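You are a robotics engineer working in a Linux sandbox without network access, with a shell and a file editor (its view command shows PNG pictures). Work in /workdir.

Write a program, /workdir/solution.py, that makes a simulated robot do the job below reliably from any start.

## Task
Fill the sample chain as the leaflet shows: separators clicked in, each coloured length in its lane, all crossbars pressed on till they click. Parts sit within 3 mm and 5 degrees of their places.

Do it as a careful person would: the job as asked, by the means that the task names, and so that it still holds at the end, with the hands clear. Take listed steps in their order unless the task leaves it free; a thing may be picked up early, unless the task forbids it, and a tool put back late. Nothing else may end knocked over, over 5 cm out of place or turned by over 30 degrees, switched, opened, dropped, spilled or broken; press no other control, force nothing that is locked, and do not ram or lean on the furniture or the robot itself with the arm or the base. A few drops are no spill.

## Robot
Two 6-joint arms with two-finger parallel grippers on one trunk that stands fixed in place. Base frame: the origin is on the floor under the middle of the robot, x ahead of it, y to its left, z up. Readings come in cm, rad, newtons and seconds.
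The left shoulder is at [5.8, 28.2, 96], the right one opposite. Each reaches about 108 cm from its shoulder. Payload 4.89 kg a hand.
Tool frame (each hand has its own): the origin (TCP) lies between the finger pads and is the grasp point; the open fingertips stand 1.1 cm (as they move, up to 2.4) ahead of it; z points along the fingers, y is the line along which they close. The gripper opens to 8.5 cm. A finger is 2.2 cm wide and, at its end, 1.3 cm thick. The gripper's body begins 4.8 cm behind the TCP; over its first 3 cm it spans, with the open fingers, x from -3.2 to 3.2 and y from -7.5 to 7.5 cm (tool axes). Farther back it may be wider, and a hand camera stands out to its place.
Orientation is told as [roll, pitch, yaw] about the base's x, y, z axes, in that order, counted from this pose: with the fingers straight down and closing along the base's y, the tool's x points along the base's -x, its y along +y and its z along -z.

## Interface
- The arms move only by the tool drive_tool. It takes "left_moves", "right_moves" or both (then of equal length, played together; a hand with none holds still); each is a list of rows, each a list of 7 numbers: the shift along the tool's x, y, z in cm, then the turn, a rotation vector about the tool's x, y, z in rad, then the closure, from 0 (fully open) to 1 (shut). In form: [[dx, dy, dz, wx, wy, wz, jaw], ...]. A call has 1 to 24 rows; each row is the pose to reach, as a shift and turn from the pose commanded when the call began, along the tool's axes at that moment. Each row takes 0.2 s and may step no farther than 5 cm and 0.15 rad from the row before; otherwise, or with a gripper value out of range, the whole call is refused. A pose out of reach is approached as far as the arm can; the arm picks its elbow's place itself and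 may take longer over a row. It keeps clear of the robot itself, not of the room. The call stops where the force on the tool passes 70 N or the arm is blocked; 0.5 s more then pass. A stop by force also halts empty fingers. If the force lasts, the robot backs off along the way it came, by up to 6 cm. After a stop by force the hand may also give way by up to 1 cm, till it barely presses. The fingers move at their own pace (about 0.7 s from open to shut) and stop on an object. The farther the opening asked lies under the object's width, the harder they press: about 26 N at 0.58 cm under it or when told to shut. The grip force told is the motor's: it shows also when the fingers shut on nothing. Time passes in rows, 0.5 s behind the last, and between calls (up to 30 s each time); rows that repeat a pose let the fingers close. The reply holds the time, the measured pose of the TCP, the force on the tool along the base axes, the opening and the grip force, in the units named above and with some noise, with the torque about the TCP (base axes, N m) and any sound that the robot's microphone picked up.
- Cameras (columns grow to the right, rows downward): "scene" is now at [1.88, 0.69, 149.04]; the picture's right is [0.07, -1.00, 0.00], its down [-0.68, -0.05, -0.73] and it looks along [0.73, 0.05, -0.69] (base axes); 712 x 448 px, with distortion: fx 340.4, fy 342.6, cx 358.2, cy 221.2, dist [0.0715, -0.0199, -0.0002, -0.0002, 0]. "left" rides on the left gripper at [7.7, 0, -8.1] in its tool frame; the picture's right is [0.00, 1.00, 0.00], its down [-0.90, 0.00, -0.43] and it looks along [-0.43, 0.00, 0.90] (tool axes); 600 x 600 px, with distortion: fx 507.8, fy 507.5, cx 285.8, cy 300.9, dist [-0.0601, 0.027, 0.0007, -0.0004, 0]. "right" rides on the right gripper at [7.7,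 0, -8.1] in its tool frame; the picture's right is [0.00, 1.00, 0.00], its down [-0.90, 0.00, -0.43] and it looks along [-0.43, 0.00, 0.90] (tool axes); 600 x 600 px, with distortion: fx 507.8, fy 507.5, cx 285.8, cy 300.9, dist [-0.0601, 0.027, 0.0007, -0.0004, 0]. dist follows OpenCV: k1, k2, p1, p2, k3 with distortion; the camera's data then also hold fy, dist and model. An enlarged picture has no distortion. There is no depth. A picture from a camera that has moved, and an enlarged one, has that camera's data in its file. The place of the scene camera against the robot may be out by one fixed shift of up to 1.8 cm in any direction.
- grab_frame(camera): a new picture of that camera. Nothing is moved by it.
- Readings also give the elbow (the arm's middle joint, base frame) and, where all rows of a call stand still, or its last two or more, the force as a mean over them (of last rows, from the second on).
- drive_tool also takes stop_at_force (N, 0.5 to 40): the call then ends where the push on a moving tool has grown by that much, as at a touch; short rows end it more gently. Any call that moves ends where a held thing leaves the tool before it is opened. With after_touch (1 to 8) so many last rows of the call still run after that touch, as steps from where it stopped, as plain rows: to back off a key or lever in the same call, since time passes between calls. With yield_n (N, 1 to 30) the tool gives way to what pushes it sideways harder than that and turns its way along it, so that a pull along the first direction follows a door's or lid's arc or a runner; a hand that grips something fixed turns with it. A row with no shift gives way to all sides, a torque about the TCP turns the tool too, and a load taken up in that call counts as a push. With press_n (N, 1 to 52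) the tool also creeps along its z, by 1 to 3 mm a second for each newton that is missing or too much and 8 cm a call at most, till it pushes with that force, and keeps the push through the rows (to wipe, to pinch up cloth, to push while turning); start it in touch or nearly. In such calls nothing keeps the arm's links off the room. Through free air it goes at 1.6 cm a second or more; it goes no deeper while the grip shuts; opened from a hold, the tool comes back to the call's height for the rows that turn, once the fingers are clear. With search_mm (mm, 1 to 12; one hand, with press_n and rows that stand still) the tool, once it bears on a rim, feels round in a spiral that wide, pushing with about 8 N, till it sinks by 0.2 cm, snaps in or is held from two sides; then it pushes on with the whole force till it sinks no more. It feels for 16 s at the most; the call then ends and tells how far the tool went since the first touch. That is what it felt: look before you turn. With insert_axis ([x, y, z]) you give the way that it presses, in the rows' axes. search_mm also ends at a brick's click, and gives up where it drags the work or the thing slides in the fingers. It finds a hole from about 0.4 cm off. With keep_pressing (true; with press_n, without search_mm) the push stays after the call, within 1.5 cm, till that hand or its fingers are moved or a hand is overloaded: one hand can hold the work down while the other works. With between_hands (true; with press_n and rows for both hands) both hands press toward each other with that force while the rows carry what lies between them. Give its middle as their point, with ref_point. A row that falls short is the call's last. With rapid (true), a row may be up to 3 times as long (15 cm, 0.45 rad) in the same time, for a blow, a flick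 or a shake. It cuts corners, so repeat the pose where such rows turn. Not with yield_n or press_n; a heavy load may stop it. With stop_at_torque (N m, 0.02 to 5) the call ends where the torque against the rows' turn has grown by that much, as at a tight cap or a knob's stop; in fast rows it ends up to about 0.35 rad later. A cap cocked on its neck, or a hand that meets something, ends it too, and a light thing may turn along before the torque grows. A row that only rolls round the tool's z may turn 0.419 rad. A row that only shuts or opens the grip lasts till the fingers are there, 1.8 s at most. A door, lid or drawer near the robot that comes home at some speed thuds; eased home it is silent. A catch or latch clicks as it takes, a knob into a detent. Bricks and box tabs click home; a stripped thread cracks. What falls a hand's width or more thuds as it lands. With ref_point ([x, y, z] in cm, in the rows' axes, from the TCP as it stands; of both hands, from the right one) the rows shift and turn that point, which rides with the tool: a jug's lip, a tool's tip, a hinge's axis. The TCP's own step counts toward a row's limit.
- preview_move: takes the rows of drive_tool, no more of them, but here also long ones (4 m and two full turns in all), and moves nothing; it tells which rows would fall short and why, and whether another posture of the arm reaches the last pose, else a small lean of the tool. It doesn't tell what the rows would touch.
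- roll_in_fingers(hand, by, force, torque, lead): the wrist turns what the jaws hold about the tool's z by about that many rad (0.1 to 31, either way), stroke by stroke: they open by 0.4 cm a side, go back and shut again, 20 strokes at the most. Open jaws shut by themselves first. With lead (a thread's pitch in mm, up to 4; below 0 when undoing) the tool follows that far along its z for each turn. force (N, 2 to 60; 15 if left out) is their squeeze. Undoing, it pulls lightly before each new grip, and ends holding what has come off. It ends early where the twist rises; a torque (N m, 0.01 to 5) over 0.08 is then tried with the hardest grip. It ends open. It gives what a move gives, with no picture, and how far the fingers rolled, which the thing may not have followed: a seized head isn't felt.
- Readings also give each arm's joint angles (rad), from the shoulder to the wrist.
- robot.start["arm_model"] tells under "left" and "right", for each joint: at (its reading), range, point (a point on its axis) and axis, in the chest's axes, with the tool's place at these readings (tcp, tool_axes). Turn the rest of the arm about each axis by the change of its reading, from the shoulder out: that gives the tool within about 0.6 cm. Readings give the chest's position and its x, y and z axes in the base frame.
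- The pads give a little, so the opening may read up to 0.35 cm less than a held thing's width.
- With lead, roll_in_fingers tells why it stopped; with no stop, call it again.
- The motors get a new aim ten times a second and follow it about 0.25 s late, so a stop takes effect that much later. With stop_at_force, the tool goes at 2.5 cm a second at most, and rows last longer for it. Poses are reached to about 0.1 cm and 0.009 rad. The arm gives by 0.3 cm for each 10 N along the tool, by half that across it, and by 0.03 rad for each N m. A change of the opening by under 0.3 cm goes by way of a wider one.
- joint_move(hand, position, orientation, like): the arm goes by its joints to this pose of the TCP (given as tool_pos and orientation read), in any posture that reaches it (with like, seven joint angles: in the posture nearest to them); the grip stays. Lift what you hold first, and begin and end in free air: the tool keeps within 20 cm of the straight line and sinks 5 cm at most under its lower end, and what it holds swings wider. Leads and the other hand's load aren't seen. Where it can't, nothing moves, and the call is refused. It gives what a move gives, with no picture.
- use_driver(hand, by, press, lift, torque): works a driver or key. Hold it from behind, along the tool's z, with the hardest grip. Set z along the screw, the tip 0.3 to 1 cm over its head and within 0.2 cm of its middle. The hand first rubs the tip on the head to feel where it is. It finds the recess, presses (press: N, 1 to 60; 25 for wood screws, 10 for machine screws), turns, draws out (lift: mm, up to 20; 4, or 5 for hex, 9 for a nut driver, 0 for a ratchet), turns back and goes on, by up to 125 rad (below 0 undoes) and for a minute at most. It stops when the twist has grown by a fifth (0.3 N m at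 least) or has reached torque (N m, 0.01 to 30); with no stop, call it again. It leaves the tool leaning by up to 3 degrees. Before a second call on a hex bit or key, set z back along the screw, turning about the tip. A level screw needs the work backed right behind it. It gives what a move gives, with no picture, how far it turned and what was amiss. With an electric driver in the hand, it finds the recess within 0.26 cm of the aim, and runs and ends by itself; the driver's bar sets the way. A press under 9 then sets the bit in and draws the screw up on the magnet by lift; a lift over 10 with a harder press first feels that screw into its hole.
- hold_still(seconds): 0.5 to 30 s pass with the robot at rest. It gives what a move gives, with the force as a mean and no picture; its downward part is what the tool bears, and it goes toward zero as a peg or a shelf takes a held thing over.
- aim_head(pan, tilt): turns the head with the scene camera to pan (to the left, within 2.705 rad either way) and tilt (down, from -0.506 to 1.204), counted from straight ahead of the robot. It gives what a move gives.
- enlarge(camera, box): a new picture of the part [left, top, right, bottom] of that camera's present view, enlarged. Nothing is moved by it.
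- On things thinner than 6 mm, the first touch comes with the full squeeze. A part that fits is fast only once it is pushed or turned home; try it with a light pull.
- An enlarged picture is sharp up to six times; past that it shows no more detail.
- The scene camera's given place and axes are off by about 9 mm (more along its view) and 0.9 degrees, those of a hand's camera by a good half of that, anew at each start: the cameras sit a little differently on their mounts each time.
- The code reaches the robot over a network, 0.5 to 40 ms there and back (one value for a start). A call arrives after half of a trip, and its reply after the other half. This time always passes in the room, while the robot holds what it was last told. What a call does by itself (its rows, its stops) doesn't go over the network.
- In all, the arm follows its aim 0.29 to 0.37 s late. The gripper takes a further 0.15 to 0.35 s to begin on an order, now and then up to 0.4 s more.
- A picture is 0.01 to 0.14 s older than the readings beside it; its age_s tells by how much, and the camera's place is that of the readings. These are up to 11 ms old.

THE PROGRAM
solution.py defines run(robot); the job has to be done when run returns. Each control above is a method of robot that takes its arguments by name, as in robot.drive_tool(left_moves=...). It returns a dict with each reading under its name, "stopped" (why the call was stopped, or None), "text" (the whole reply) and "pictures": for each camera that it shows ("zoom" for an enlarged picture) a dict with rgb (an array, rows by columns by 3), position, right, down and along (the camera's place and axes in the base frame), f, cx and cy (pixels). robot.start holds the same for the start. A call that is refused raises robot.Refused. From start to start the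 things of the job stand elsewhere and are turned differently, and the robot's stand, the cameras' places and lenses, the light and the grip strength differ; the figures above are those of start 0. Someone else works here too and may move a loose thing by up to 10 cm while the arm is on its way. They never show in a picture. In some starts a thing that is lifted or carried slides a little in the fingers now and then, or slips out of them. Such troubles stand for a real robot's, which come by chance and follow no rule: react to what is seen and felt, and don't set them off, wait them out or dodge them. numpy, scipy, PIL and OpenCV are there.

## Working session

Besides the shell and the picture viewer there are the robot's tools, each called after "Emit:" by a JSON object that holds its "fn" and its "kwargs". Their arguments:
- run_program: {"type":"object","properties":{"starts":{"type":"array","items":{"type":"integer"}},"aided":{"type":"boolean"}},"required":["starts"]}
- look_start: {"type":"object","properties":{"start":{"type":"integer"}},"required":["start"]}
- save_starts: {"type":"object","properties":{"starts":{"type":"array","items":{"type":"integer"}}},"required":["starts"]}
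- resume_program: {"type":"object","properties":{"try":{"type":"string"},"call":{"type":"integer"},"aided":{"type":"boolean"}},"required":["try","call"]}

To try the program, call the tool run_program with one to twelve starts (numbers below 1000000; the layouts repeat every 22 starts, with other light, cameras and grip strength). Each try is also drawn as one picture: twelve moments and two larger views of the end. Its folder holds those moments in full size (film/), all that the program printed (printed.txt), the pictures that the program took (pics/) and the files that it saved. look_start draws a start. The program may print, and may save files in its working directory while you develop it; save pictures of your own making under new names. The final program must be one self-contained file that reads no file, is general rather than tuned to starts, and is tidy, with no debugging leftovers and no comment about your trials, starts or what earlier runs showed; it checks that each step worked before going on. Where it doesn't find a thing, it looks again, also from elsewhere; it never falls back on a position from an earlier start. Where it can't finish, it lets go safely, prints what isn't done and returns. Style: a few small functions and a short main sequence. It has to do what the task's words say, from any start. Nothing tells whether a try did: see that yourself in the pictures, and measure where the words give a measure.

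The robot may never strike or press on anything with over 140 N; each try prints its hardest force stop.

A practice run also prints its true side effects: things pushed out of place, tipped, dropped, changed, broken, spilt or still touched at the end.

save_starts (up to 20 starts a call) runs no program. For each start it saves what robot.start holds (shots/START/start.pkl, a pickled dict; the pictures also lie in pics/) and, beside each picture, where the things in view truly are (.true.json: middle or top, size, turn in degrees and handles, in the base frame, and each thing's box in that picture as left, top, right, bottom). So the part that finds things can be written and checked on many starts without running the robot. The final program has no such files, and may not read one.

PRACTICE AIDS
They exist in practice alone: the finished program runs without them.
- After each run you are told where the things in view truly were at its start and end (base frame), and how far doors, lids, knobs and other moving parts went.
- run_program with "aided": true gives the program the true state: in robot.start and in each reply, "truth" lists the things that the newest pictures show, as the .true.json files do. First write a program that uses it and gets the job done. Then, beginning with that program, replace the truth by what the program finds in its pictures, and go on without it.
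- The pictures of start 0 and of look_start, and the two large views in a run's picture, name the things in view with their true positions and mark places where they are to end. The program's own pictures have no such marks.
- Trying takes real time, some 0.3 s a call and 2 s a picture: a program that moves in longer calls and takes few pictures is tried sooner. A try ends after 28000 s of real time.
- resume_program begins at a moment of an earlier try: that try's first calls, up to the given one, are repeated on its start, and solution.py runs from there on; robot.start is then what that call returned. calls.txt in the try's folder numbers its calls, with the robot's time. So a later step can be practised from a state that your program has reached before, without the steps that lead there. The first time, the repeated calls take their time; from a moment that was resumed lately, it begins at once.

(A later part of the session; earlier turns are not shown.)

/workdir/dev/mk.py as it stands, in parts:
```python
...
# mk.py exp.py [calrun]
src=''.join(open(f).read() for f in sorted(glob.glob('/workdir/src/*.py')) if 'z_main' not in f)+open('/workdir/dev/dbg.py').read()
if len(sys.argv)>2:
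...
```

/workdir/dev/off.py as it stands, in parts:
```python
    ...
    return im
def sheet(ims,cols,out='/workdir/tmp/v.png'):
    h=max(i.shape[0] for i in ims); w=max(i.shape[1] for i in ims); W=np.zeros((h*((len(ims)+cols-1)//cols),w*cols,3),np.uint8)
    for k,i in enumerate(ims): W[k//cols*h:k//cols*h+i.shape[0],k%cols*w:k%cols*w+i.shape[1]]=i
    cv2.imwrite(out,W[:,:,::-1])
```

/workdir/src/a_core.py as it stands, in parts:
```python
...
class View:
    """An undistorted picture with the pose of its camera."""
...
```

```bash
cd /workdir
for s in 13 14 15 19; do echo == $s; grep -E "^(shut|carried|search|LOST|BLOCKED|   rel|no grip)" runs/011_start$s/log.txt | sed -E 's/z \[[^]]*\] //; s/T \[[^]]*\] //' | cut -c1-230; done
```

```text
== 13
shut t 141.8 l [-4.789 34.75   4.691] F [ 0.2 -0.6  0.4] w 2.03 g 41.8  
carried t 144.6 l [-0.755 10.433 11.871] F [-0.9  1.4  0. ] w 0.0 g 33.4  stopped in row 12 (left hand): the held thing left the tool;
LOST
shut t 152.8 l [-5.519 29.252  4.641] F [-0.2  0.8 -0.9] w 2.02 g 41.6  
carried t 155.6 l [2.426 5.587 7.971] F [-0.1  0.7  0. ] w 2.02 g 41.6  
search t 161.4 l [2.556 5.566 5.071] F [-0.5  0.1  0.5] w 2.02 g 41.7 {'the left tool went since the first touch': [0.01, -0.04, -0.08], 'heard': 'snap'} stopped in row 4 (left hand): it sank and bears again, or is
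   rel [-0.061 -0.032  0.03 ]
shut t 171.0 l [-0.35  34.132  4.711] F [0.  0.8 0.3] w 1.99 g 41.9  
carried t 174.0 l [-2.724  5.536  8.171] F [ 0.4 -0.1 -0.3] w 1.99 g 41.2  
search t 180.2 l [-2.744  5.556  5.131] F [-1.  -1.3  1.4] w 1.99 g 41.8 {'the left tool went since the first touch': [-0.05, -0.02, -0.27], 'heard': 'snap'} stopped in row 4 (left hand): it sank and bears again, or is
   rel [-0.109 -0.041  0.02 ]
shut t 189.5 l [-1.09  28.513  4.631] F [ 0.4 -0.1  0.8] w 1.99 g 41.9  
carried t 192.7 l [-0.095 -5.579  7.911] F [-0.3  0.4  0. ] w 1.99 g 41.5  
search t 199.1 l [-0.025 -5.609  5.031] F [-0.9 -1.1  1.9] w 1.99 g 41.4 {'the left tool went since the first touch': [-0.12, 0.06, -0.33], 'heard': 'snap'} stopped in row 4 (left hand): it sank and bears again, or is
   rel [-0.081 -0.019  0.   ]
shut t 209.2 l [ 4.139 33.563  4.701] F [-0.4 -0.5 -0.1] w 1.98 g 41.9  
carried t 212.8 l [ 2.734 -5.724  8.261] F [-0.5  0.6 -0.1] w 1.98 g 42.0  
search t 218.8 l [ 2.484 -5.664  5.121] F [-0.6 -0.5  1. ] w 1.98 g 42.0 {'the left tool went since the first touch': [-0.04, -0.04, -0.07], 'heard': 'snap'} stopped in row 4 (left hand): it sank and bears again, or is
   rel [-0.066 -0.057  0.02 ]
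shut t 228.5 l [ 3.358 27.855  4.691] F [ 0.2  0.3 -0.1] w 2.02 g 41.8  
carried t 231.9 l [-2.715 -5.584  7.821] F [ 0.4 -0.2  0.6] w 2.02 g 42.2  
search t 237.5 l [-2.645 -5.614  5.101] F [-0.3  0.3 -0.6] w 2.02 g 41.1 {'the left tool went since the first touch': [-0.03, -0.04, -0.07], 'heard': 'snap'} stopped in row 4 (left hand): it sank and bears again, or is
   rel [-0.04  -0.012  0.01 ]
shut t 252.4 l [13.815  5.245  3.861] F [-0.8  1.1  0.1] w 1.16 g 41.1  
carried t 254.3 l [3.855 0.024 7.571] F [ 0.5 -0.6 -0.8] w 1.16 g 42.0  
shut t 267.9 l [16.746  5.439  3.911] F [-0.9  0.8  0. ] w 1.56 g 41.4  
carried t 270.4 l [-4.675 -0.12   7.801] F [-1.8  1.4  6.5] w 1.56 g 41.9  
shut t 286.6 l [20.306  5.843  3.821] F [-0.3  0.6  0. ] w 1.38 g 41.2  
carried t 289.0 l [0.515 0.01  7.471] F [1.1 0.8 0. ] w 1.38 g 42.1  
shut t 305.3 l [23.827  6.216  3.761] F [ 0.1  0.3 -0.5] w 1.2 g 42.2  
carried t 307.9 l [-1.865  0.035  7.471] F [-0.3  0.   0.2] w 1.13 g 41.8  
== 14
shut t 157.8 l [ 1.623 31.785  4.751] F [-0.2 -0.3  0.5] w 2.01 g 42.7  
carried t 160.7 l [-0.108  5.623  8.271] F [0.3 1.  0.2] w 2.01 g 42.6  
search t 167.3 l [0.071 5.472 5.161] F [ 0.9 -0.4  1.8] w 2.01 g 42.9 {'the left tool went since the first touch': [0.1, -0.11, -0.34], 'heard': 'snap'} stopped in row 4 (left hand): it sank and bears again, or is
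   rel [ 0.093 -0.128  0.01 ]
shut t 176.9 l [ 4.02  26.784  4.681] F [-0.2 -0.5  0.3] w 1.99 g 42.7  
carried t 179.3 l [ 3.122 12.148 11.901] F [-0.4  0.6 -0.3] w 0.0 g 34.7  stopped in row 9 (left hand): the held thing left the tool; 
LOST
shut t 187.7 l [ 5.642 33.727  4.681] F [0.7 0.2 1.5] w 2.02 g 42.9  
carried t 190.8 l [-2.668  5.585  8.021] F [0.1 0.1 0.9] w 2.02 g 42.4  
search t 196.9 l [-2.539  5.484  5.091] F [ 0.7 -0.2  1.4] w 2.02 g 42.8 {'the left tool went since the first touch': [0.04, -0.06, -0.06], 'heard': 'snap'} stopped in row 4 (left hand): it sank and bears again, or is
   rel [ 0.088 -0.113  0.01 ]
shut t 206.9 l [ 8.229 28.745  4.711] F [-0.7 -0.2  0.2] w 2.01 g 42.9  
carried t 210.2 l [-0.16  -5.597  8.051] F [ 0.5  0.2 -0.7] w 2.01 g 41.9  
search t 216.4 l [ 0.059 -5.728  5.121] F [ 0.3 -0.7  0.8] w 2.01 g 43.2 {'the left tool went since the first touch': [-0.02, -0.04, -0.07], 'heard': 'snap'} stopped in row 4 (left hand): it sank and bears again, or is
   rel [-0.022 -0.126  0.01 ]
shut t 227.3 l [ 9.681 35.668  4.721] F [0.1 0.8 0. ] w 2.03 g 42.5  
carried t 231.0 l [ 2.49  -5.559  7.941] F [0.1 0.9 0.6] w 2.0 g 43.1  
search t 237.2 l [ 2.529 -5.699  5.101] F [ 1.  -0.7  0.8] w 2.0 g 42.7 {'the left tool went since the first touch': [-0.02, 0.03, -0.06], 'heard': 'snap'} stopped in row 4 (left hand): it sank and bears again, or is
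   rel [-0.049 -0.112 -0.02 ]
shut t 247.9 l [12.198 30.636  4.671] F [-0.6  0.2 -0.1] w 1.99 g 43.2  
carried t 251.4 l [-2.69  -5.525  8.091] F [ 0.4  0.6 -0.4] w 1.99 g 42.9  
search t 257.6 l [-2.62  -5.665  5.051] F [ 1.2 -0.9  1.9] w 1.99 g 43.2 {'the left tool went since the first touch': [-0.01, 0.01, -0.07], 'heard': 'snap'} stopped in row 4 (left hand): it sank and bears again, or is
   rel [-0.028 -0.073 -0.02 ]
shut t 273.1 l [12.11   2.977  3.931] F [0.6 0.2 0.8] w 1.17 g 42.8  
carried t 275.1 l [ 4.136 -0.037  9.061] F [-0.5  0.1 -0.1] w 0.0 g 34.3  stopped in row 6 (left hand): the held thing left the tool; 
shut t 289.1 l [14.918  2.694  3.851] F [-0.9 -0.4  0.5] w 1.56 g 42.6  
carried t 291.4 l [-4.584  0.074  7.841] F [1.1 1.8 4.3] w 1.56 g 42.3  
shut t 306.8 l [18.477  2.327  3.801] F [-0.2  0.   0.1] w 1.35 g 42.5  
carried t 309.1 l [0.666 0.059 7.411] F [-0.2 -0.1 -0.6] w 1.35 g 42.9  
shut t 325.1 l [22.155  1.85   3.781] F [ 0.   1.3 -0.2] w 1.13 g 43.6  
carried t 327.8 l [-2.044 -0.028  7.261] F [-0.3 -1.2  0.1] w 1.13 g 42.9  
== 15
shut t 156.8 l [ 9.341 33.8    4.621] F [-0.8 -0.3 -0.5] w 1.99 g 28.7  
carried t 159.8 l [-0.248  5.453  8.141] F [-0.5 -0.1  0.8] w 1.99 g 28.9  
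search t 165.1 l [0.042 5.543 5.041] F [0.5 0.7 1.9] w 1.99 g 29.0 {'the left tool went since the first touch': [0.02, -0.01, -0.07], 'heard': 'snap'} stopped in row 4 (left hand): it sank and bears again, or is
   rel [ 0.03  -0.055  0.02 ]
shut t 174.4 l [ 6.215 28.888  4.771] F [-0.4  0.   0.9] w 2.0 g 29.1  
carried t 177.2 l [2.422 5.575 8.471] F [ 0.7 -0.3 -0.4] w 2.0 g 28.6  
search t 182.7 l [2.572 5.565 5.171] F [-0.7 -0.4  0.5] w 2.0 g 28.9 {'the left tool went since the first touch': [-0.05, 0.05, -0.08], 'heard': 'snap'} stopped in row 4 (left hand): it sank and bears again, or is
   rel [ 0.009 -0.039 -0.   ]
shut t 192.4 l [13.243 31.323  4.581] F [0.  0.1 0. ] w 2.02 g 29.0  
carried t 195.4 l [-2.648  5.751  8.031] F [-0.1 -0.4  0.1] w 2.02 g 29.5  
search t 199.4 l [-2.398  5.552  4.961] F [0.6 0.  0.8] w 2.02 g 28.6 {'the left tool went since the first touch': [0.04, -0.03, -0.07], 'heard': 'snap'} stopped in row 4 (left hand): it sank and bears again, or is
   rel [ 0.058 -0.047 -0.02 ]
shut t 208.9 l [10.177 26.711  4.771] F [-0.8 -0.8  0.1] w 1.98 g 28.8  
carried t 212.1 l [-0.32  -5.847  7.921] F [-0.8  0.   0. ] w 1.79 g 1.3  
search t 234.1 l [-0.31  -5.347  4.011] F [-3.2 -2.8  7.6] w 0.0 g 23.8 {'the left tool went since the first touch': [-0.25, 0.27, 0.0]} 
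   rel [-0.259  0.253 -1.16 ]
shut t 244.7 l [16.845 28.956  4.691] F [-0.1  0.5 -0.4] w 2.0 g 28.8  
carried t 248.1 l [ 2.73  -5.385  8.291] F [ 0.2 -0.5 -0.2] w 2.0 g 28.9  
search t 253.8 l [ 2.63  -5.615  5.061] F [ 0.7 -0.8  1.7] w 2.0 g 28.2 {'the left tool went since the first touch': [-0.01, 0.03, -0.06], 'heard': 'snap'} stopped in row 4 (left hand): it sank and bears again, or is
   rel [ 0.025 -0.024 -0.03 ]
shut t 263.6 l [14.088 24.404  4.761] F [-0.2 -1.4 -0.6] w 1.97 g 28.8  
carried t 266.8 l [-2.81  -5.659  8.361] F [-0.2  0.1  0.1] w 1.97 g 28.5  
search t 272.6 l [-2.54  -5.638  5.091] F [ 0.5 -0.7  0.7] w 1.97 g 29.5 {'the left tool went since the first touch': [0.03, 0.04, -0.06], 'heard': 'snap'} stopped in row 4 (left hand): it sank and bears again, or is
   rel [ 0.059 -0.048 -0.07 ]
shut t 287.4 l [12.525  1.783  3.931] F [-1.   0.9 -0.8] w 1.16 g 28.9  
carried t 289.2 l [3.936 0.166 7.741] F [-0.8  0.6 -1.3] w 1.16 g 28.7  
shut t 302.0 l [15.935  1.795  4.161] F [-0.8 -0.3  0.3] w 1.56 g 28.7  
carried t 304.4 l [-4.294 -0.01   7.571] F [ 1.1  0.3 -1.1] w 1.56 g 29.0  
BLOCKED t 317.6 l [27.017 12.363  3.471] F [-0.6 -0.9 -0.4] w 2.42 g 0.1  stopped in row 2 (left hand): the force on the tool changed 
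shut t 319.4 l [27.007 12.353  3.541] F [-0.8  0.4  1.6] w 0.0 g 19.0  
carried t 320.4 l [27.147 12.413  4.621] F [0.8 0.4 0.1] w 0.0 g 21.9  stopped in row 3 (left hand): the held thing left the tool; 
shut t 336.4 l [22.745  2.     3.791] F [-0.5  1.3  0.5] w 1.18 g 28.8  
carried t 339.0 l [-2.194  0.002  7.331] F [-0.1 -0.3 -0.7] w 1.18 g 28.9  
== 19
shut t 150.9 l [-6.118 31.435  4.683] F [-0.3 -0.6 -0.6] w 2.01 g 38.9  
carried t 153.8 l [0.141 5.657 8.053] F [0.1 0.1 0.2] w 2.01 g 39.4  
search t 160.2 l [0.161 5.637 5.113] F [0.6 0.5 1.7] w 2.01 g 38.3 {'the left tool went since the first touch': [0.03, 0.02, -0.07], 'heard': 'snap'} stopped in row 4 (left hand): it sank and bears again, or is
   rel [0.142 0.04  0.03 ]
shut t 170.0 l [-3.363 26.592  4.683] F [ 0.  -0.2  0.6] w 2.01 g 39.2  
carried t 172.8 l [2.461 5.485 8.173] F [-0.4  0.1  0.2] w 2.01 g 38.5  
search t 177.9 l [2.681 5.634 5.083] F [-1.2  0.7  1.5] w 2.01 g 39.1 {'the left tool went since the first touch': [0.03, 0.02, -0.07], 'heard': 'snap'} stopped in row 4 (left hand): it sank and bears again, or is
   rel [0.066 0.034 0.   ]
shut t 188.3 l [-2.285 33.64   4.683] F [-0.3  0.7  0. ] w 2.01 g 38.6  
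carried t 191.5 l [-2.659  5.591  8.173] F [0.2 0.  0.1] w 2.01 g 38.5  
search t 197.9 l [-2.529  5.641  5.073] F [0.2 0.3 2. ] w 2.01 g 38.6 {'the left tool went since the first touch': [0.04, -0.01, -0.05], 'heard': 'snap'} stopped in row 4 (left hand): it sank and bears again, or is
   rel [ 0.111  0.044 -0.01 ]
shut t 207.9 l [ 0.529 28.817  4.663] F [-0.1  0.  -0.2] w 2.02 g 39.2  
carried t 211.2 l [-0.043 -5.592  8.083] F [ 0.9 -1.2  0.4] w 2.02 g 38.3  
search t 222.7 l [-0.143 -5.472  5.413] F [1.1 0.5 0.5] w 2.02 g 39.4 {'the left tool went since the first touch': [-0.12, 0.14, -0.73]} stopped in row 4 (left hand): it sank and bears again, or is
   rel [-0.093  0.12   0.351]
shut t 233.5 l [ 1.568 35.986  4.693] F [-0.3 -0.2 -0.2] w 2.02 g 38.6  
carried t 237.3 l [ 2.627 -5.616  7.953] F [-0.2  0.2 -0.3] w 2.02 g 39.0  
search t 252.1 l [ 3.047 -5.526  5.593] F [-0.3 -1.3  3.4] w 2.02 g 38.9 {'the left tool went since the first touch': [0.4, 0.06, -0.68]} stopped in row 4 (left hand): it sank and bears again, or is
   rel [0.399 0.083 0.501]
shut t 262.5 l [ 4.472 31.162  4.723] F [0.5 0.1 0.2] w 2.03 g 39.1  
carried t 266.0 l [-2.343 -5.479  8.043] F [-1.  -1.1 -0.5] w 2.03 g 38.2  
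search t 287.1 l [-2.483 -5.559  6.053] F [-0.8  0.   7.3] w 2.03 g 38.8 {'the left tool went since the first touch': [0.05, 0.01, 0.0]} 
   rel [0.084 0.037 0.93 ]
shut t 303.1 l [13.369  3.981  3.853] F [0.2 0.1 0.8] w 1.16 g 39.2  
carried t 305.0 l [3.904 0.063 7.573] F [-1.1 -0.8 -1. ] w 1.16 g 38.7  
shut t 319.4 l [16.989  4.087  4.113] F [0.4 1.3 1.1] w 1.55 g 39.1  
carried t 321.9 l [-3.946  0.042  7.433] F [ 0.8  0.3 -1.7] w 1.55 g 38.5  
shut t 336.6 l [19.829  4.033  3.863] F [ 0.9  0.8 -0.4] w 1.36 g 38.9  
carried t 338.9 l [0.524 0.057 7.423] F [ 0.4  0.7 -1.9] w 1.36 g 38.9  
shut t 354.8 l [23.519  3.969  3.833] F [-0.7  0.2 -0.4] w 1.16 g 39.0  
carried t 357.5 l [-2.046  0.06   7.383] F [-0.2 -0.2  0.4] w 1.16 g 38.6  
```

```bash
cd /workdir && cat > dev/vw.py <<'E'
import pickle,glob,sys,types
exec(''.join(open(f).read() for f in sorted(glob.glob('/workdir/src/*.py')) if 'z_main' not in f))
np.set_printoptions(precision=3, suppress=True, linewidth=170)
class E_:
    def __init__(s,n,c,m): s.name,s.chain,s.mount=n,c,m
def load(run):
    log,cal=pickle.load(open(f'/workdir/runs/{run}/views.pkl','rb'))
    eyes={n:E_(n,*v[:2]) for n,v in cal.items()}
    if 'scene' not in eyes: eyes['scene']=E_('scene',eyes['left'].chain,np.eye(4))
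    out={}
    for tag,d,cam in log:
        if isinstance(d,dict): out[tag]=View(d,eyes[cam])
        else: out[tag]=(d,cam)
    return out,eyes
def sheet(ims,cols,size=None,out='/workdir/tmp/v.png'):
    if size: ims=[cv2.resize(i,None,fx=size/i.shape[1],fy=size/i.shape[1],interpolation=cv2.INTER_AREA if size<i.shape[1] else cv2.INTER_CUBIC) for i in ims]
    h=max(i.shape[0] for i in ims); w=max(i.shape[1] for i in ims); W=np.zeros((h*((len(ims)+cols-1)//cols),w*cols,3),np.uint8)
    for k,i in enumerate(ims): W[k//cols*h:k//cols*h+i.shape[0],k%cols*w:k%cols*w+i.shape[1]]=i if i.ndim==3 else i[...,None]
    cv2.imwrite(out,W[:,:,::-1])
def lab(im,t):
    im=im.copy(); cv2.putText(im,t,(3,18),0,.7,(255,0,0),2); return im
E
python3 - <<'E'
exec(open('dev/vw.py').read())
ims=[]
for s,tags in ((13,['lost','stand_0','stand_1','sep1_hover']),(14,['sep2_hover','sep3_hover','sep5_hover','sep2_held']),(15,['sep3_held','sep4_held','sep5_held','o_end'])):
    V,_=load(f'011_start{s}')
    ims+=[lab(V[t].rgb,f'{s} {t}') for t in tags]
sheet(ims,4,450)
E
```

```text
(no output)
```

View /workdir/tmp/v.png

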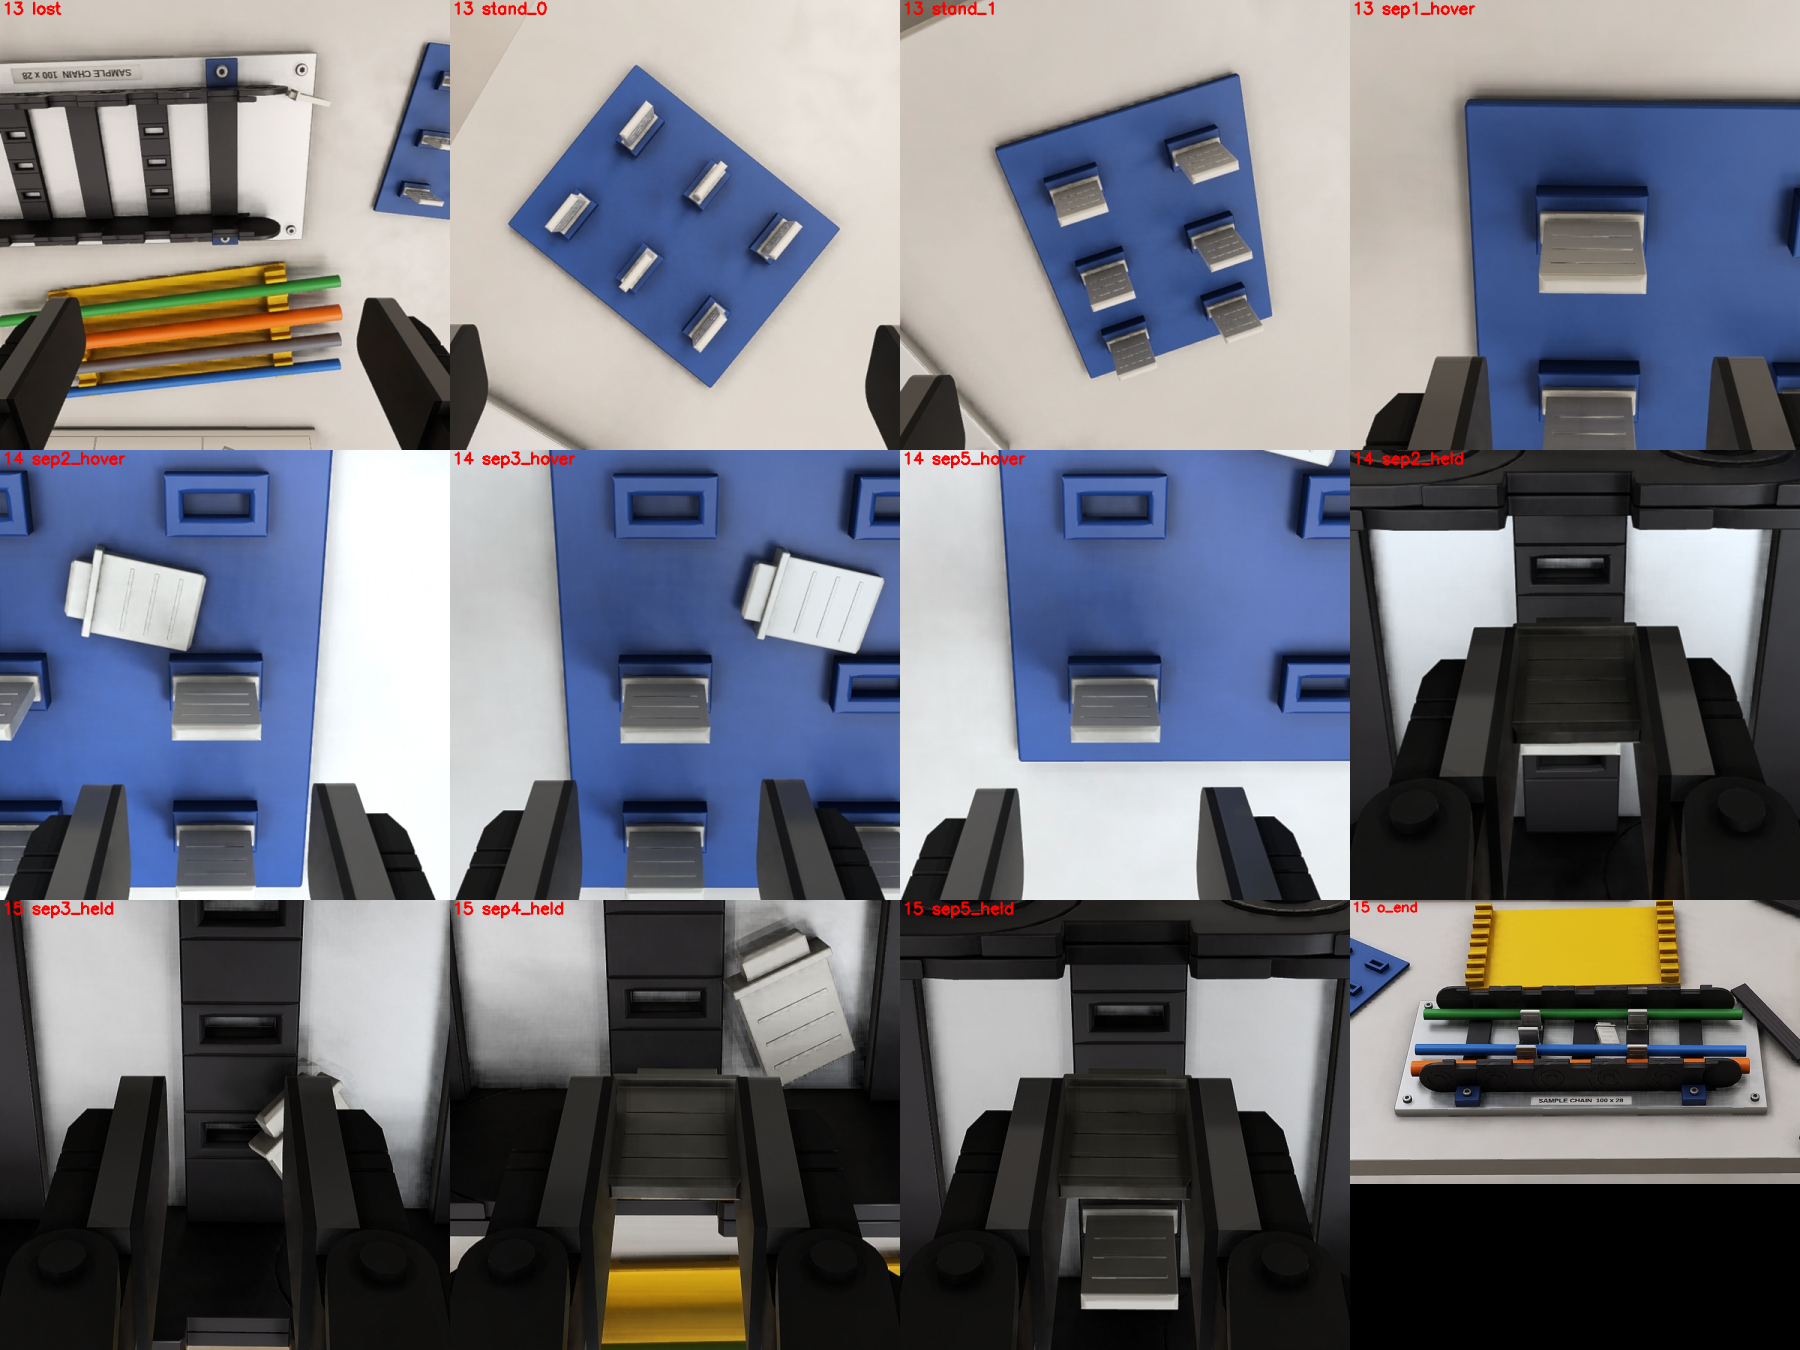

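```bash
cd /workdir && for s in 0 3 4 7 8 12 13 14 15 18 19; do echo "== $s" $(grep -E "^   rel" runs/011_start$s/log.txt | sed 's/   rel//; s/  */ /g') $(grep -c snap runs/011_start$s/log.txt); done; for s in 7 18 14 3; do echo == $s; tail -22 runs/011_start$s/log.txt | sed -E 's/z \[([^]]*)\] F/z[\1] F/; s/T \[[^]]*\] //; s/ \| (cross|separ)[^|]*//g' | grep -v ^shut | cut -c1-200; done; grep -m1 -A1 ^search runs/011_start7/log.txt | tail -1
```

```text
== 0 [-0.1 0.127 -0.02 ] [-0.049 0.11 -0.02 ] [-0.149 0.133 -0.021] [-0.018 0.057 -0.021] [-0.117 0.116 0.01 ] [-0.14 0.094 -0.03 ] 6
== 3 [-0.039 0.028 0.02 ] [-0.074 0.027 -0.03 ] [0.005 0.021 0.01 ] [-0.051 0.05 0. ] [-0.017 0.056 0.01 ] [-0.002 0.047 -0.03 ] 6
== 4 [ 0.02 -0.085 0. ] [ 0.06 -0.107 -0. ] [-0.008 -0.09 0.02 ] [-0.057 -0.073 -0.05 ] [-0.036 -0.104 0.03 ] [-0.085 -0.079 -0.009] 6
== 7 [-0.027 -0.032 0. ] [ 0.067 -0.051 -0. ] [-0.03 -0.065 0.27 ] [ 0.036 -0.075 -0.02 ] [ 0.137 -0.045 -0.04 ] [ 0.047 -0.085 -0.02 ] 6
== 8 [ 0.028 -0.055 -0.07 ] [-0.027 -0.047 0.01 ] [ 0.077 -0.051 0.03 ] [ 0. -0.053 -0.03 ] [-0.001 -0.031 0.03 ] [ 0.045 -0.064 -0.05 ] 6
== 12 [ 0.022 -0.001 -0.02 ] [-0.003 0.025 -0.04 ] [-0.009 -0.027 0. ] [ 0.104 -0.007 -0.02 ] [-0.027 0.03 0.3 ] [0.015 0.001 0.01 ] 6
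== 13 [-0.061 -0.032 0.03 ] [-0.109 -0.041 0.02 ] [-0.081 -0.019 0. ] [-0.066 -0.057 0.02 ] [-0.04 -0.012 0.01 ] 5
== 14 [ 0.093 -0.128 0.01 ] [ 0.088 -0.113 0.01 ] [-0.022 -0.126 0.01 ] [-0.049 -0.112 -0.02 ] [-0.028 -0.073 -0.02 ] 5
== 15 [ 0.03 -0.055 0.02 ] [ 0.009 -0.039 -0. ] [ 0.058 -0.047 -0.02 ] [-0.259 0.253 -1.16 ] [ 0.025 -0.024 -0.03 ] [ 0.059 -0.048 -0.07 ] 5
== 18 [ 0.045 -0.001 -0.01 ] [0.115 0.007 0.01 ] [0.077 0.012 0.01 ] [ 0.126 -0.039 -0.03 ] [ 0.102 0.007 -0.01 ] [ 0.12 0.009 -0.04 ] 6
== 19 [0.142 0.04 0.03 ] [0.066 0.034 0. ] [ 0.111 0.044 -0.01 ] [-0.093 0.12 0.351] [0.399 0.083 0.501] [0.084 0.037 0.93 ] 3
== 7
   T separ -2.5 -5.5 5.8 y-90 t0
search t 263.2 l [-2.604 -5.689  5.108] z[ 0.003  0.009 -1.   ] F [ 0.2 -0.2  0.7] w 1.99 g 21.6 {'the left tool went since the first touch': [0.03, -0.06, -0.08], 'heard': 'snap'} stopped in row 4 (l
time: 263.2 / left_tool_pos: [70.85, 9.35, 79.11] / left_orientation: [0.009, -0.003, 0.003] / left_wrist_force: [0.2, -0.2, 0.7] / left_mean force: [-1.14, 0.25, 5.94] / left_wrist_torque: [-0.05, -0
   rel [ 0.047 -0.085 -0.02 ]
   T blue  26.5 -1.4 2.0 y-91 t0 | cable 21.1 -1.4 1.0 y-91 t0| cross 28.9 -35.1 0.6 y-92 t0| cross -11.9 -21.5 0.6 y-5 t180| green 15.7 -1.3 2.0 y-91 t0 | grey  22.9 -1.4 2.1 y-91 t0 | orang 19.3 -1.
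   T blue  26.5 -1.4 2.0 y-91 t0 | green 15.7 -1.3 2.0 y-91 t0 | grey  22.9 -1.4 2.1 y-91 t0 | orang 19.3 -1.4 2.2 y-91 t0
carried t 280.1 l [3.868 0.231 7.418] z[ 0.002 -0.    -1.   ] F [-3.8  1.3  4.9] w 1.16 g 22.0  
   T green 3.9 0.4 5.5 y-90 t1
   T blue  26.5 -1.4 2.0 y-91 t0 | green 3.8 0.5 2.2 y-90 t0 | grey  22.9 -1.4 2.1 y-91 t0 | orang 19.3 -1.4 2.2 y-91 t0
carried t 296.3 l [-4.112  0.007  7.588] z[-0.003  0.002 -1.   ] F [-0.2 -0.4 -1.5] w 1.53 g 21.5  
   T orang -4.2 0.2 5.6 y-90 t1
   T blue  26.5 -1.4 2.0 y-91 t0 | green 3.8 0.5 2.2 y-90 t0 | grey  22.9 -1.4 2.1 y-91 t0 | orang -3.8 0.2 2.4 y-89 t0
carried t 312.9 l [ 0.549 -0.139  7.398] z[ 0.376  0.003 -0.926] F [-0.1 -0.5 -0.2] w 1.36 g 21.5  
   T grey  1.2 -0.1 5.8 y-90 t1
   T blue  26.5 -1.4 2.0 y-91 t0 | green 3.8 0.5 2.2 y-90 t0 | grey  1.0 -0.2 2.3 y-90 t45 | orang -3.8 0.2 2.4 y-89 t0
carried t 330.4 l [-2.042  0.003  7.758] z[ 0.381  0.003 -0.925] F [-0.1 -0.3  0.1] w 1.17 g 21.3  
   T blue  -1.3 0.1 6.0 y-90 t1
   T blue  -1.2 0.1 2.2 y-90 t0| cross 28.9 -35.1 0.6 y-92 t0| cross -11.9 -21.5 0.6 y-5 t180| green 3.8 0.5 2.2 y-90 t0 | grey  1.0 -0.2 2.3 y-90 t45 | orang -3.8 0.2 2.4 y-89 t0| separ 0.0 -5.6 2.7 
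== 18
   T separ -2.6 -5.6 5.6 y-90 t1
search t 254.7 l [-2.561 -5.587  5.073] z[-0.    -0.012 -1.   ] F [ 0.3 -0.5  1.4] w 2.0 g 37.1 {'the left tool went since the first touch': [0.04, 0.03, -0.07], 'heard': 'snap'} stopped in row 4 (lef
time: 254.7 / left_tool_pos: [70.82, -0.61, 79.14] / left_orientation: [-0.012, 0.0, -0.002] / left_wrist_force: [0.3, -0.5, 1.4] / left_mean force: [0.32, 0.61, 5.98] / left_wrist_torque: [0.0, 0.01,
   rel [ 0.12   0.009 -0.04 ]
   T blue  24.4 7.7 2.0 y-77 t0 | cable 19.2 6.5 1.0 y-77 t0| cross 6.2 -36.6 1.1 y101 t180| cross -1.0 -18.8 1.2 y128 t6| green 13.9 5.3 2.0 y-77 t0 | grey  20.9 6.9 2.1 y-77 t0 | orang 17.4 6.1 2.2 
   T blue  24.4 7.7 2.0 y-77 t0 | green 13.9 5.3 2.0 y-77 t0 | grey  20.9 6.9 2.1 y-77 t0 | orang 17.4 6.1 2.2 y-77 t0
carried t 271.9 l [ 4.104 -0.052  7.763] z[-0.     0.003 -1.   ] F [-0.2 -1.  -1.1] w 1.16 g 36.8  
   T green 4.1 -0.2 5.9 y-90 t1
   T blue  24.4 7.7 2.0 y-77 t0 | green 4.4 -0.5 2.2 y-89 t23 | grey  20.9 6.9 2.1 y-77 t0 | orang 17.4 6.1 2.2 y-77 t0
carried t 288.6 l [-3.726 -0.108  7.353] z[-0.001  0.003 -1.   ] F [-1.   0.7  2.2] w 1.52 g 37.1  
   T orang -3.8 -0.2 5.2 y-90 t0
   T blue  24.4 7.7 2.0 y-77 t0 | green 4.4 -0.5 2.2 y-89 t23 | grey  20.9 6.9 2.1 y-77 t0 | orang -3.7 -0.2 2.4 y-90 t0
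carried t 305.5 l [ 0.604 -0.025  7.093] z[ 0.375 -0.002 -0.927] F [ 1.6  0.3 -2.2] w 1.35 g 36.6  
   T grey  1.3 -0.1 5.2 y-90 t1
   T blue  24.4 7.7 2.0 y-77 t0 | green 4.4 -0.5 2.2 y-89 t23 | grey  1.2 -0.2 2.5 y-92 t3 | orang -3.7 -0.2 2.4 y-90 t0
carried t 323.5 l [-1.956 -0.277  7.273] z[ 0.375  0.001 -0.927] F [ 0.9 -0.4  0.1] w 1.16 g 36.7  
   T blue  -1.2 -0.3 5.4 y-90 t1
   T blue  -1.0 0.1 2.2 y-91 t23| cross 6.2 -36.6 1.1 y101 t180| cross -1.1 -19.3 1.2 y130 t6| green 4.4 -0.5 2.2 y-89 t23 | grey  1.2 -0.2 2.5 y-92 t4 | orang -3.7 -0.2 2.4 y-90 t0| separ 0.1 -5.6 2.
== 14
   T separ -2.7 -5.5 5.7 y-91 t0
search t 257.6 l [-2.62  -5.665  5.051] z[-0.003 -0.012 -1.   ] F [ 1.2 -0.9  1.9] w 1.99 g 43.2 {'the left tool went since the first touch': [-0.01, 0.01, -0.07], 'heard': 'snap'} stopped in row 4 (l
time: 257.6 / left_tool_pos: [75.91, 4.43, 79.08] / left_orientation: [-0.012, 0.003, 0.009] / left_wrist_force: [1.2, -0.9, 1.9] / left_mean force: [-0.52, -0.37, 5.99] / left_wrist_torque: [0.01, 0.
   rel [-0.028 -0.073 -0.02 ]
   T blue  22.8 1.8 2.0 y-96 t0 | cable 17.4 2.4 1.0 y-96 t0| cross 21.5 -38.3 0.9 y-133 t66| cross -2.2 -32.0 1.7 y-35 t15| cross 5.9 -35.1 0.9 y-84 t0 | green 12.1 3.0 2.0 y-96 t0 | grey  19.2 2.2 2
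   T blue  22.8 1.8 2.0 y-96 t0 | green 12.1 3.0 2.0 y-96 t0 | grey  19.2 2.2 2.1 y-96 t0 | orang 15.7 2.6 2.2 y-96 t0
carried t 275.1 l [ 4.136 -0.037  9.061] z[ 0.007  0.007 -1.   ] F [-0.5  0.1 -0.1] w 0.0 g 34.3  stopped in row 6 (left hand): the held thing left the tool; 
   T green 12.1 2.9 2.0 y-96 t57
   T blue  22.8 1.8 2.0 y-96 t0 | green 12.1 2.9 2.0 y-96 t57 | grey  19.2 2.2 2.1 y-96 t0 | orang 15.7 2.6 2.2 y-96 t0
carried t 291.4 l [-4.584  0.074  7.841] z[ 0.381 -0.003 -0.925] F [1.1 1.8 4.3] w 1.56 g 42.3  
   T orang -3.9 0.1 6.1 y-90 t0
   T blue  22.8 1.8 2.0 y-96 t0 | green 12.1 2.9 2.0 y-96 t67 | grey  19.2 2.2 2.1 y-96 t0 | orang -3.8 0.1 2.4 y-89 t23
carried t 309.1 l [0.666 0.059 7.411] z[ 0.381 -0.005 -0.925] F [-0.2 -0.1 -0.6] w 1.35 g 42.9  
   T grey  1.4 0.1 5.7 y-90 t1
   T blue  22.8 1.9 2.0 y-96 t0 | green 12.1 2.9 2.0 y-96 t67 | grey  1.8 0.1 2.3 y-91 t45 | orang -3.8 0.1 2.4 y-89 t23
carried t 327.8 l [-2.044 -0.028  7.261] z[ 0.381 -0.002 -0.925] F [-0.3 -1.2  0.1] w 1.13 g 42.9  
   T blue  -1.3 -0.0 5.4 y-90 t1
   T blue  -0.9 -0.0 2.2 y-91 t45| cross 21.5 -38.3 0.9 y-133 t66| cross -2.2 -32.0 1.7 y-35 t15| green 12.1 2.9 2.0 y-96 t67 | grey  1.8 0.1 2.3 y-91 t45 | orang -3.8 0.1 2.4 y-89 t23| separ -0.0 -5.
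== 3
   T separ 0.9 28.7 2.3 y-100 t0
carried t 251.2 l [-2.91  -5.434  8.016] z[ 0.002 -0.005 -1.   ] F [-0.2  0.1  0.3] w 2.02 g 42.9  
   T separ -2.8 -5.5 5.8 y-90 t0
search t 257.2 l [-2.68  -5.554  4.966] z[ 0.003 -0.005 -1.   ] F [-0.3 -0.1  2.5] w 2.02 g 44.1 {'the left tool went since the first touch': [0.0, 0.03, -0.07], 'heard': 'snap'} stopped in row 4 (lef
time: 257.2 / left_tool_pos: [75.84, -0.6, 78.98] / left_orientation: [-0.005, -0.003, -0.003] / left_wrist_force: [-0.3, -0.1, 2.5] / left_mean force: [-0.99, 1.25, 5.97] / left_wrist_torque: [0.02, 
   rel [-0.002  0.047 -0.03 ]
   T blue  25.1 9.6 2.0 y-99 t0| cross 2.5 -40.8 1.2 y155 t7| cross -4.3 -19.7 0.8 y-101 t19| cross 3.3 -32.3 0.9 y-81 t0 | green 14.4 11.2 2.0 y-99 t0 | grey  21.5 10.2 2.1 y-99 t0 | orang 17.9 10.7 
   T blue  25.1 9.6 2.0 y-99 t0 | green 14.4 11.2 2.0 y-99 t0 | grey  21.5 10.2 2.1 y-99 t0 | orang 17.9 10.7 2.2 y-99 t0
carried t 274.4 l [3.768 0.329 7.616] z[ 0.004  0.002 -1.   ] F [ 0.9  0.9 -0.8] w 1.14 g 44.3  
   T green 3.8 0.4 5.6 y-90 t0
   T blue  25.1 9.6 2.0 y-99 t0 | green 3.8 0.4 2.2 y-90 t0 | grey  21.5 10.2 2.1 y-99 t0 | orang 17.9 10.7 2.2 y-99 t0
carried t 291.1 l [-4.511  0.143  7.816] z[ 0.383  0.005 -0.924] F [-0.8 -0.1  9.7] w 1.58 g 43.9  
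   T orang -3.7 0.1 6.0 y-90 t1
   T blue  25.1 9.6 2.0 y-99 t0 | green 3.8 0.4 2.2 y-90 t0 | grey  21.5 10.2 2.1 y-99 t0 | orang -3.7 0.2 2.4 y-89 t23
carried t 308.5 l [ 0.409 -0.038  7.576] z[ 0.379 -0.002 -0.925] F [ 0.1  0.3 -1.2] w 1.36 g 43.5  
   T grey  1.2 -0.0 5.9 y-90 t0
no grip blue
   T blue  25.1 9.6 2.0 y-99 t0| cross 2.5 -40.8 1.2 y155 t7| cross -4.3 -19.7 0.8 y-101 t19| green 3.8 0.4 2.2 y-90 t0 | grey  1.7 -0.0 2.3 y-90 t0 | orang -3.7 0.2 2.4 y-89 t23| separ -0.0 -5.5 2.7 
time: 170.4 / left_tool_pos: [73.58, 20.6, 79.11] / left_orientation: [-0.007, -0.002, 0.0] / left_wrist_force: [0.9, -0.5, 1.6] / left_mean force: [-0.88, -0.26, 6.22] / left_wrist_torque: [-0.02, -0.02, -0.02] / left_grip_width: 2.0 / left_grip_force: 21.8 / left_joint angles: [0.113, 0.738, 0.0, 1.496, 2.236, 1.
```

```bash
cd /workdir && python3 - <<'E'
exec(open('dev/vw.py').read())
ims=[]
for s,ks in ((2,[0,1,2,3,4]),(0,[3]),(18,[0,1]),):
    V,_=load(f'011_start{s}')
    for k in ks:
        ims+=[lab(V[f'bar{k}_{j}'].rgb,f'{s} {k} {j}') for j in range(3)]
sheet(ims,6,310)
E
```

```text
(no output)
```

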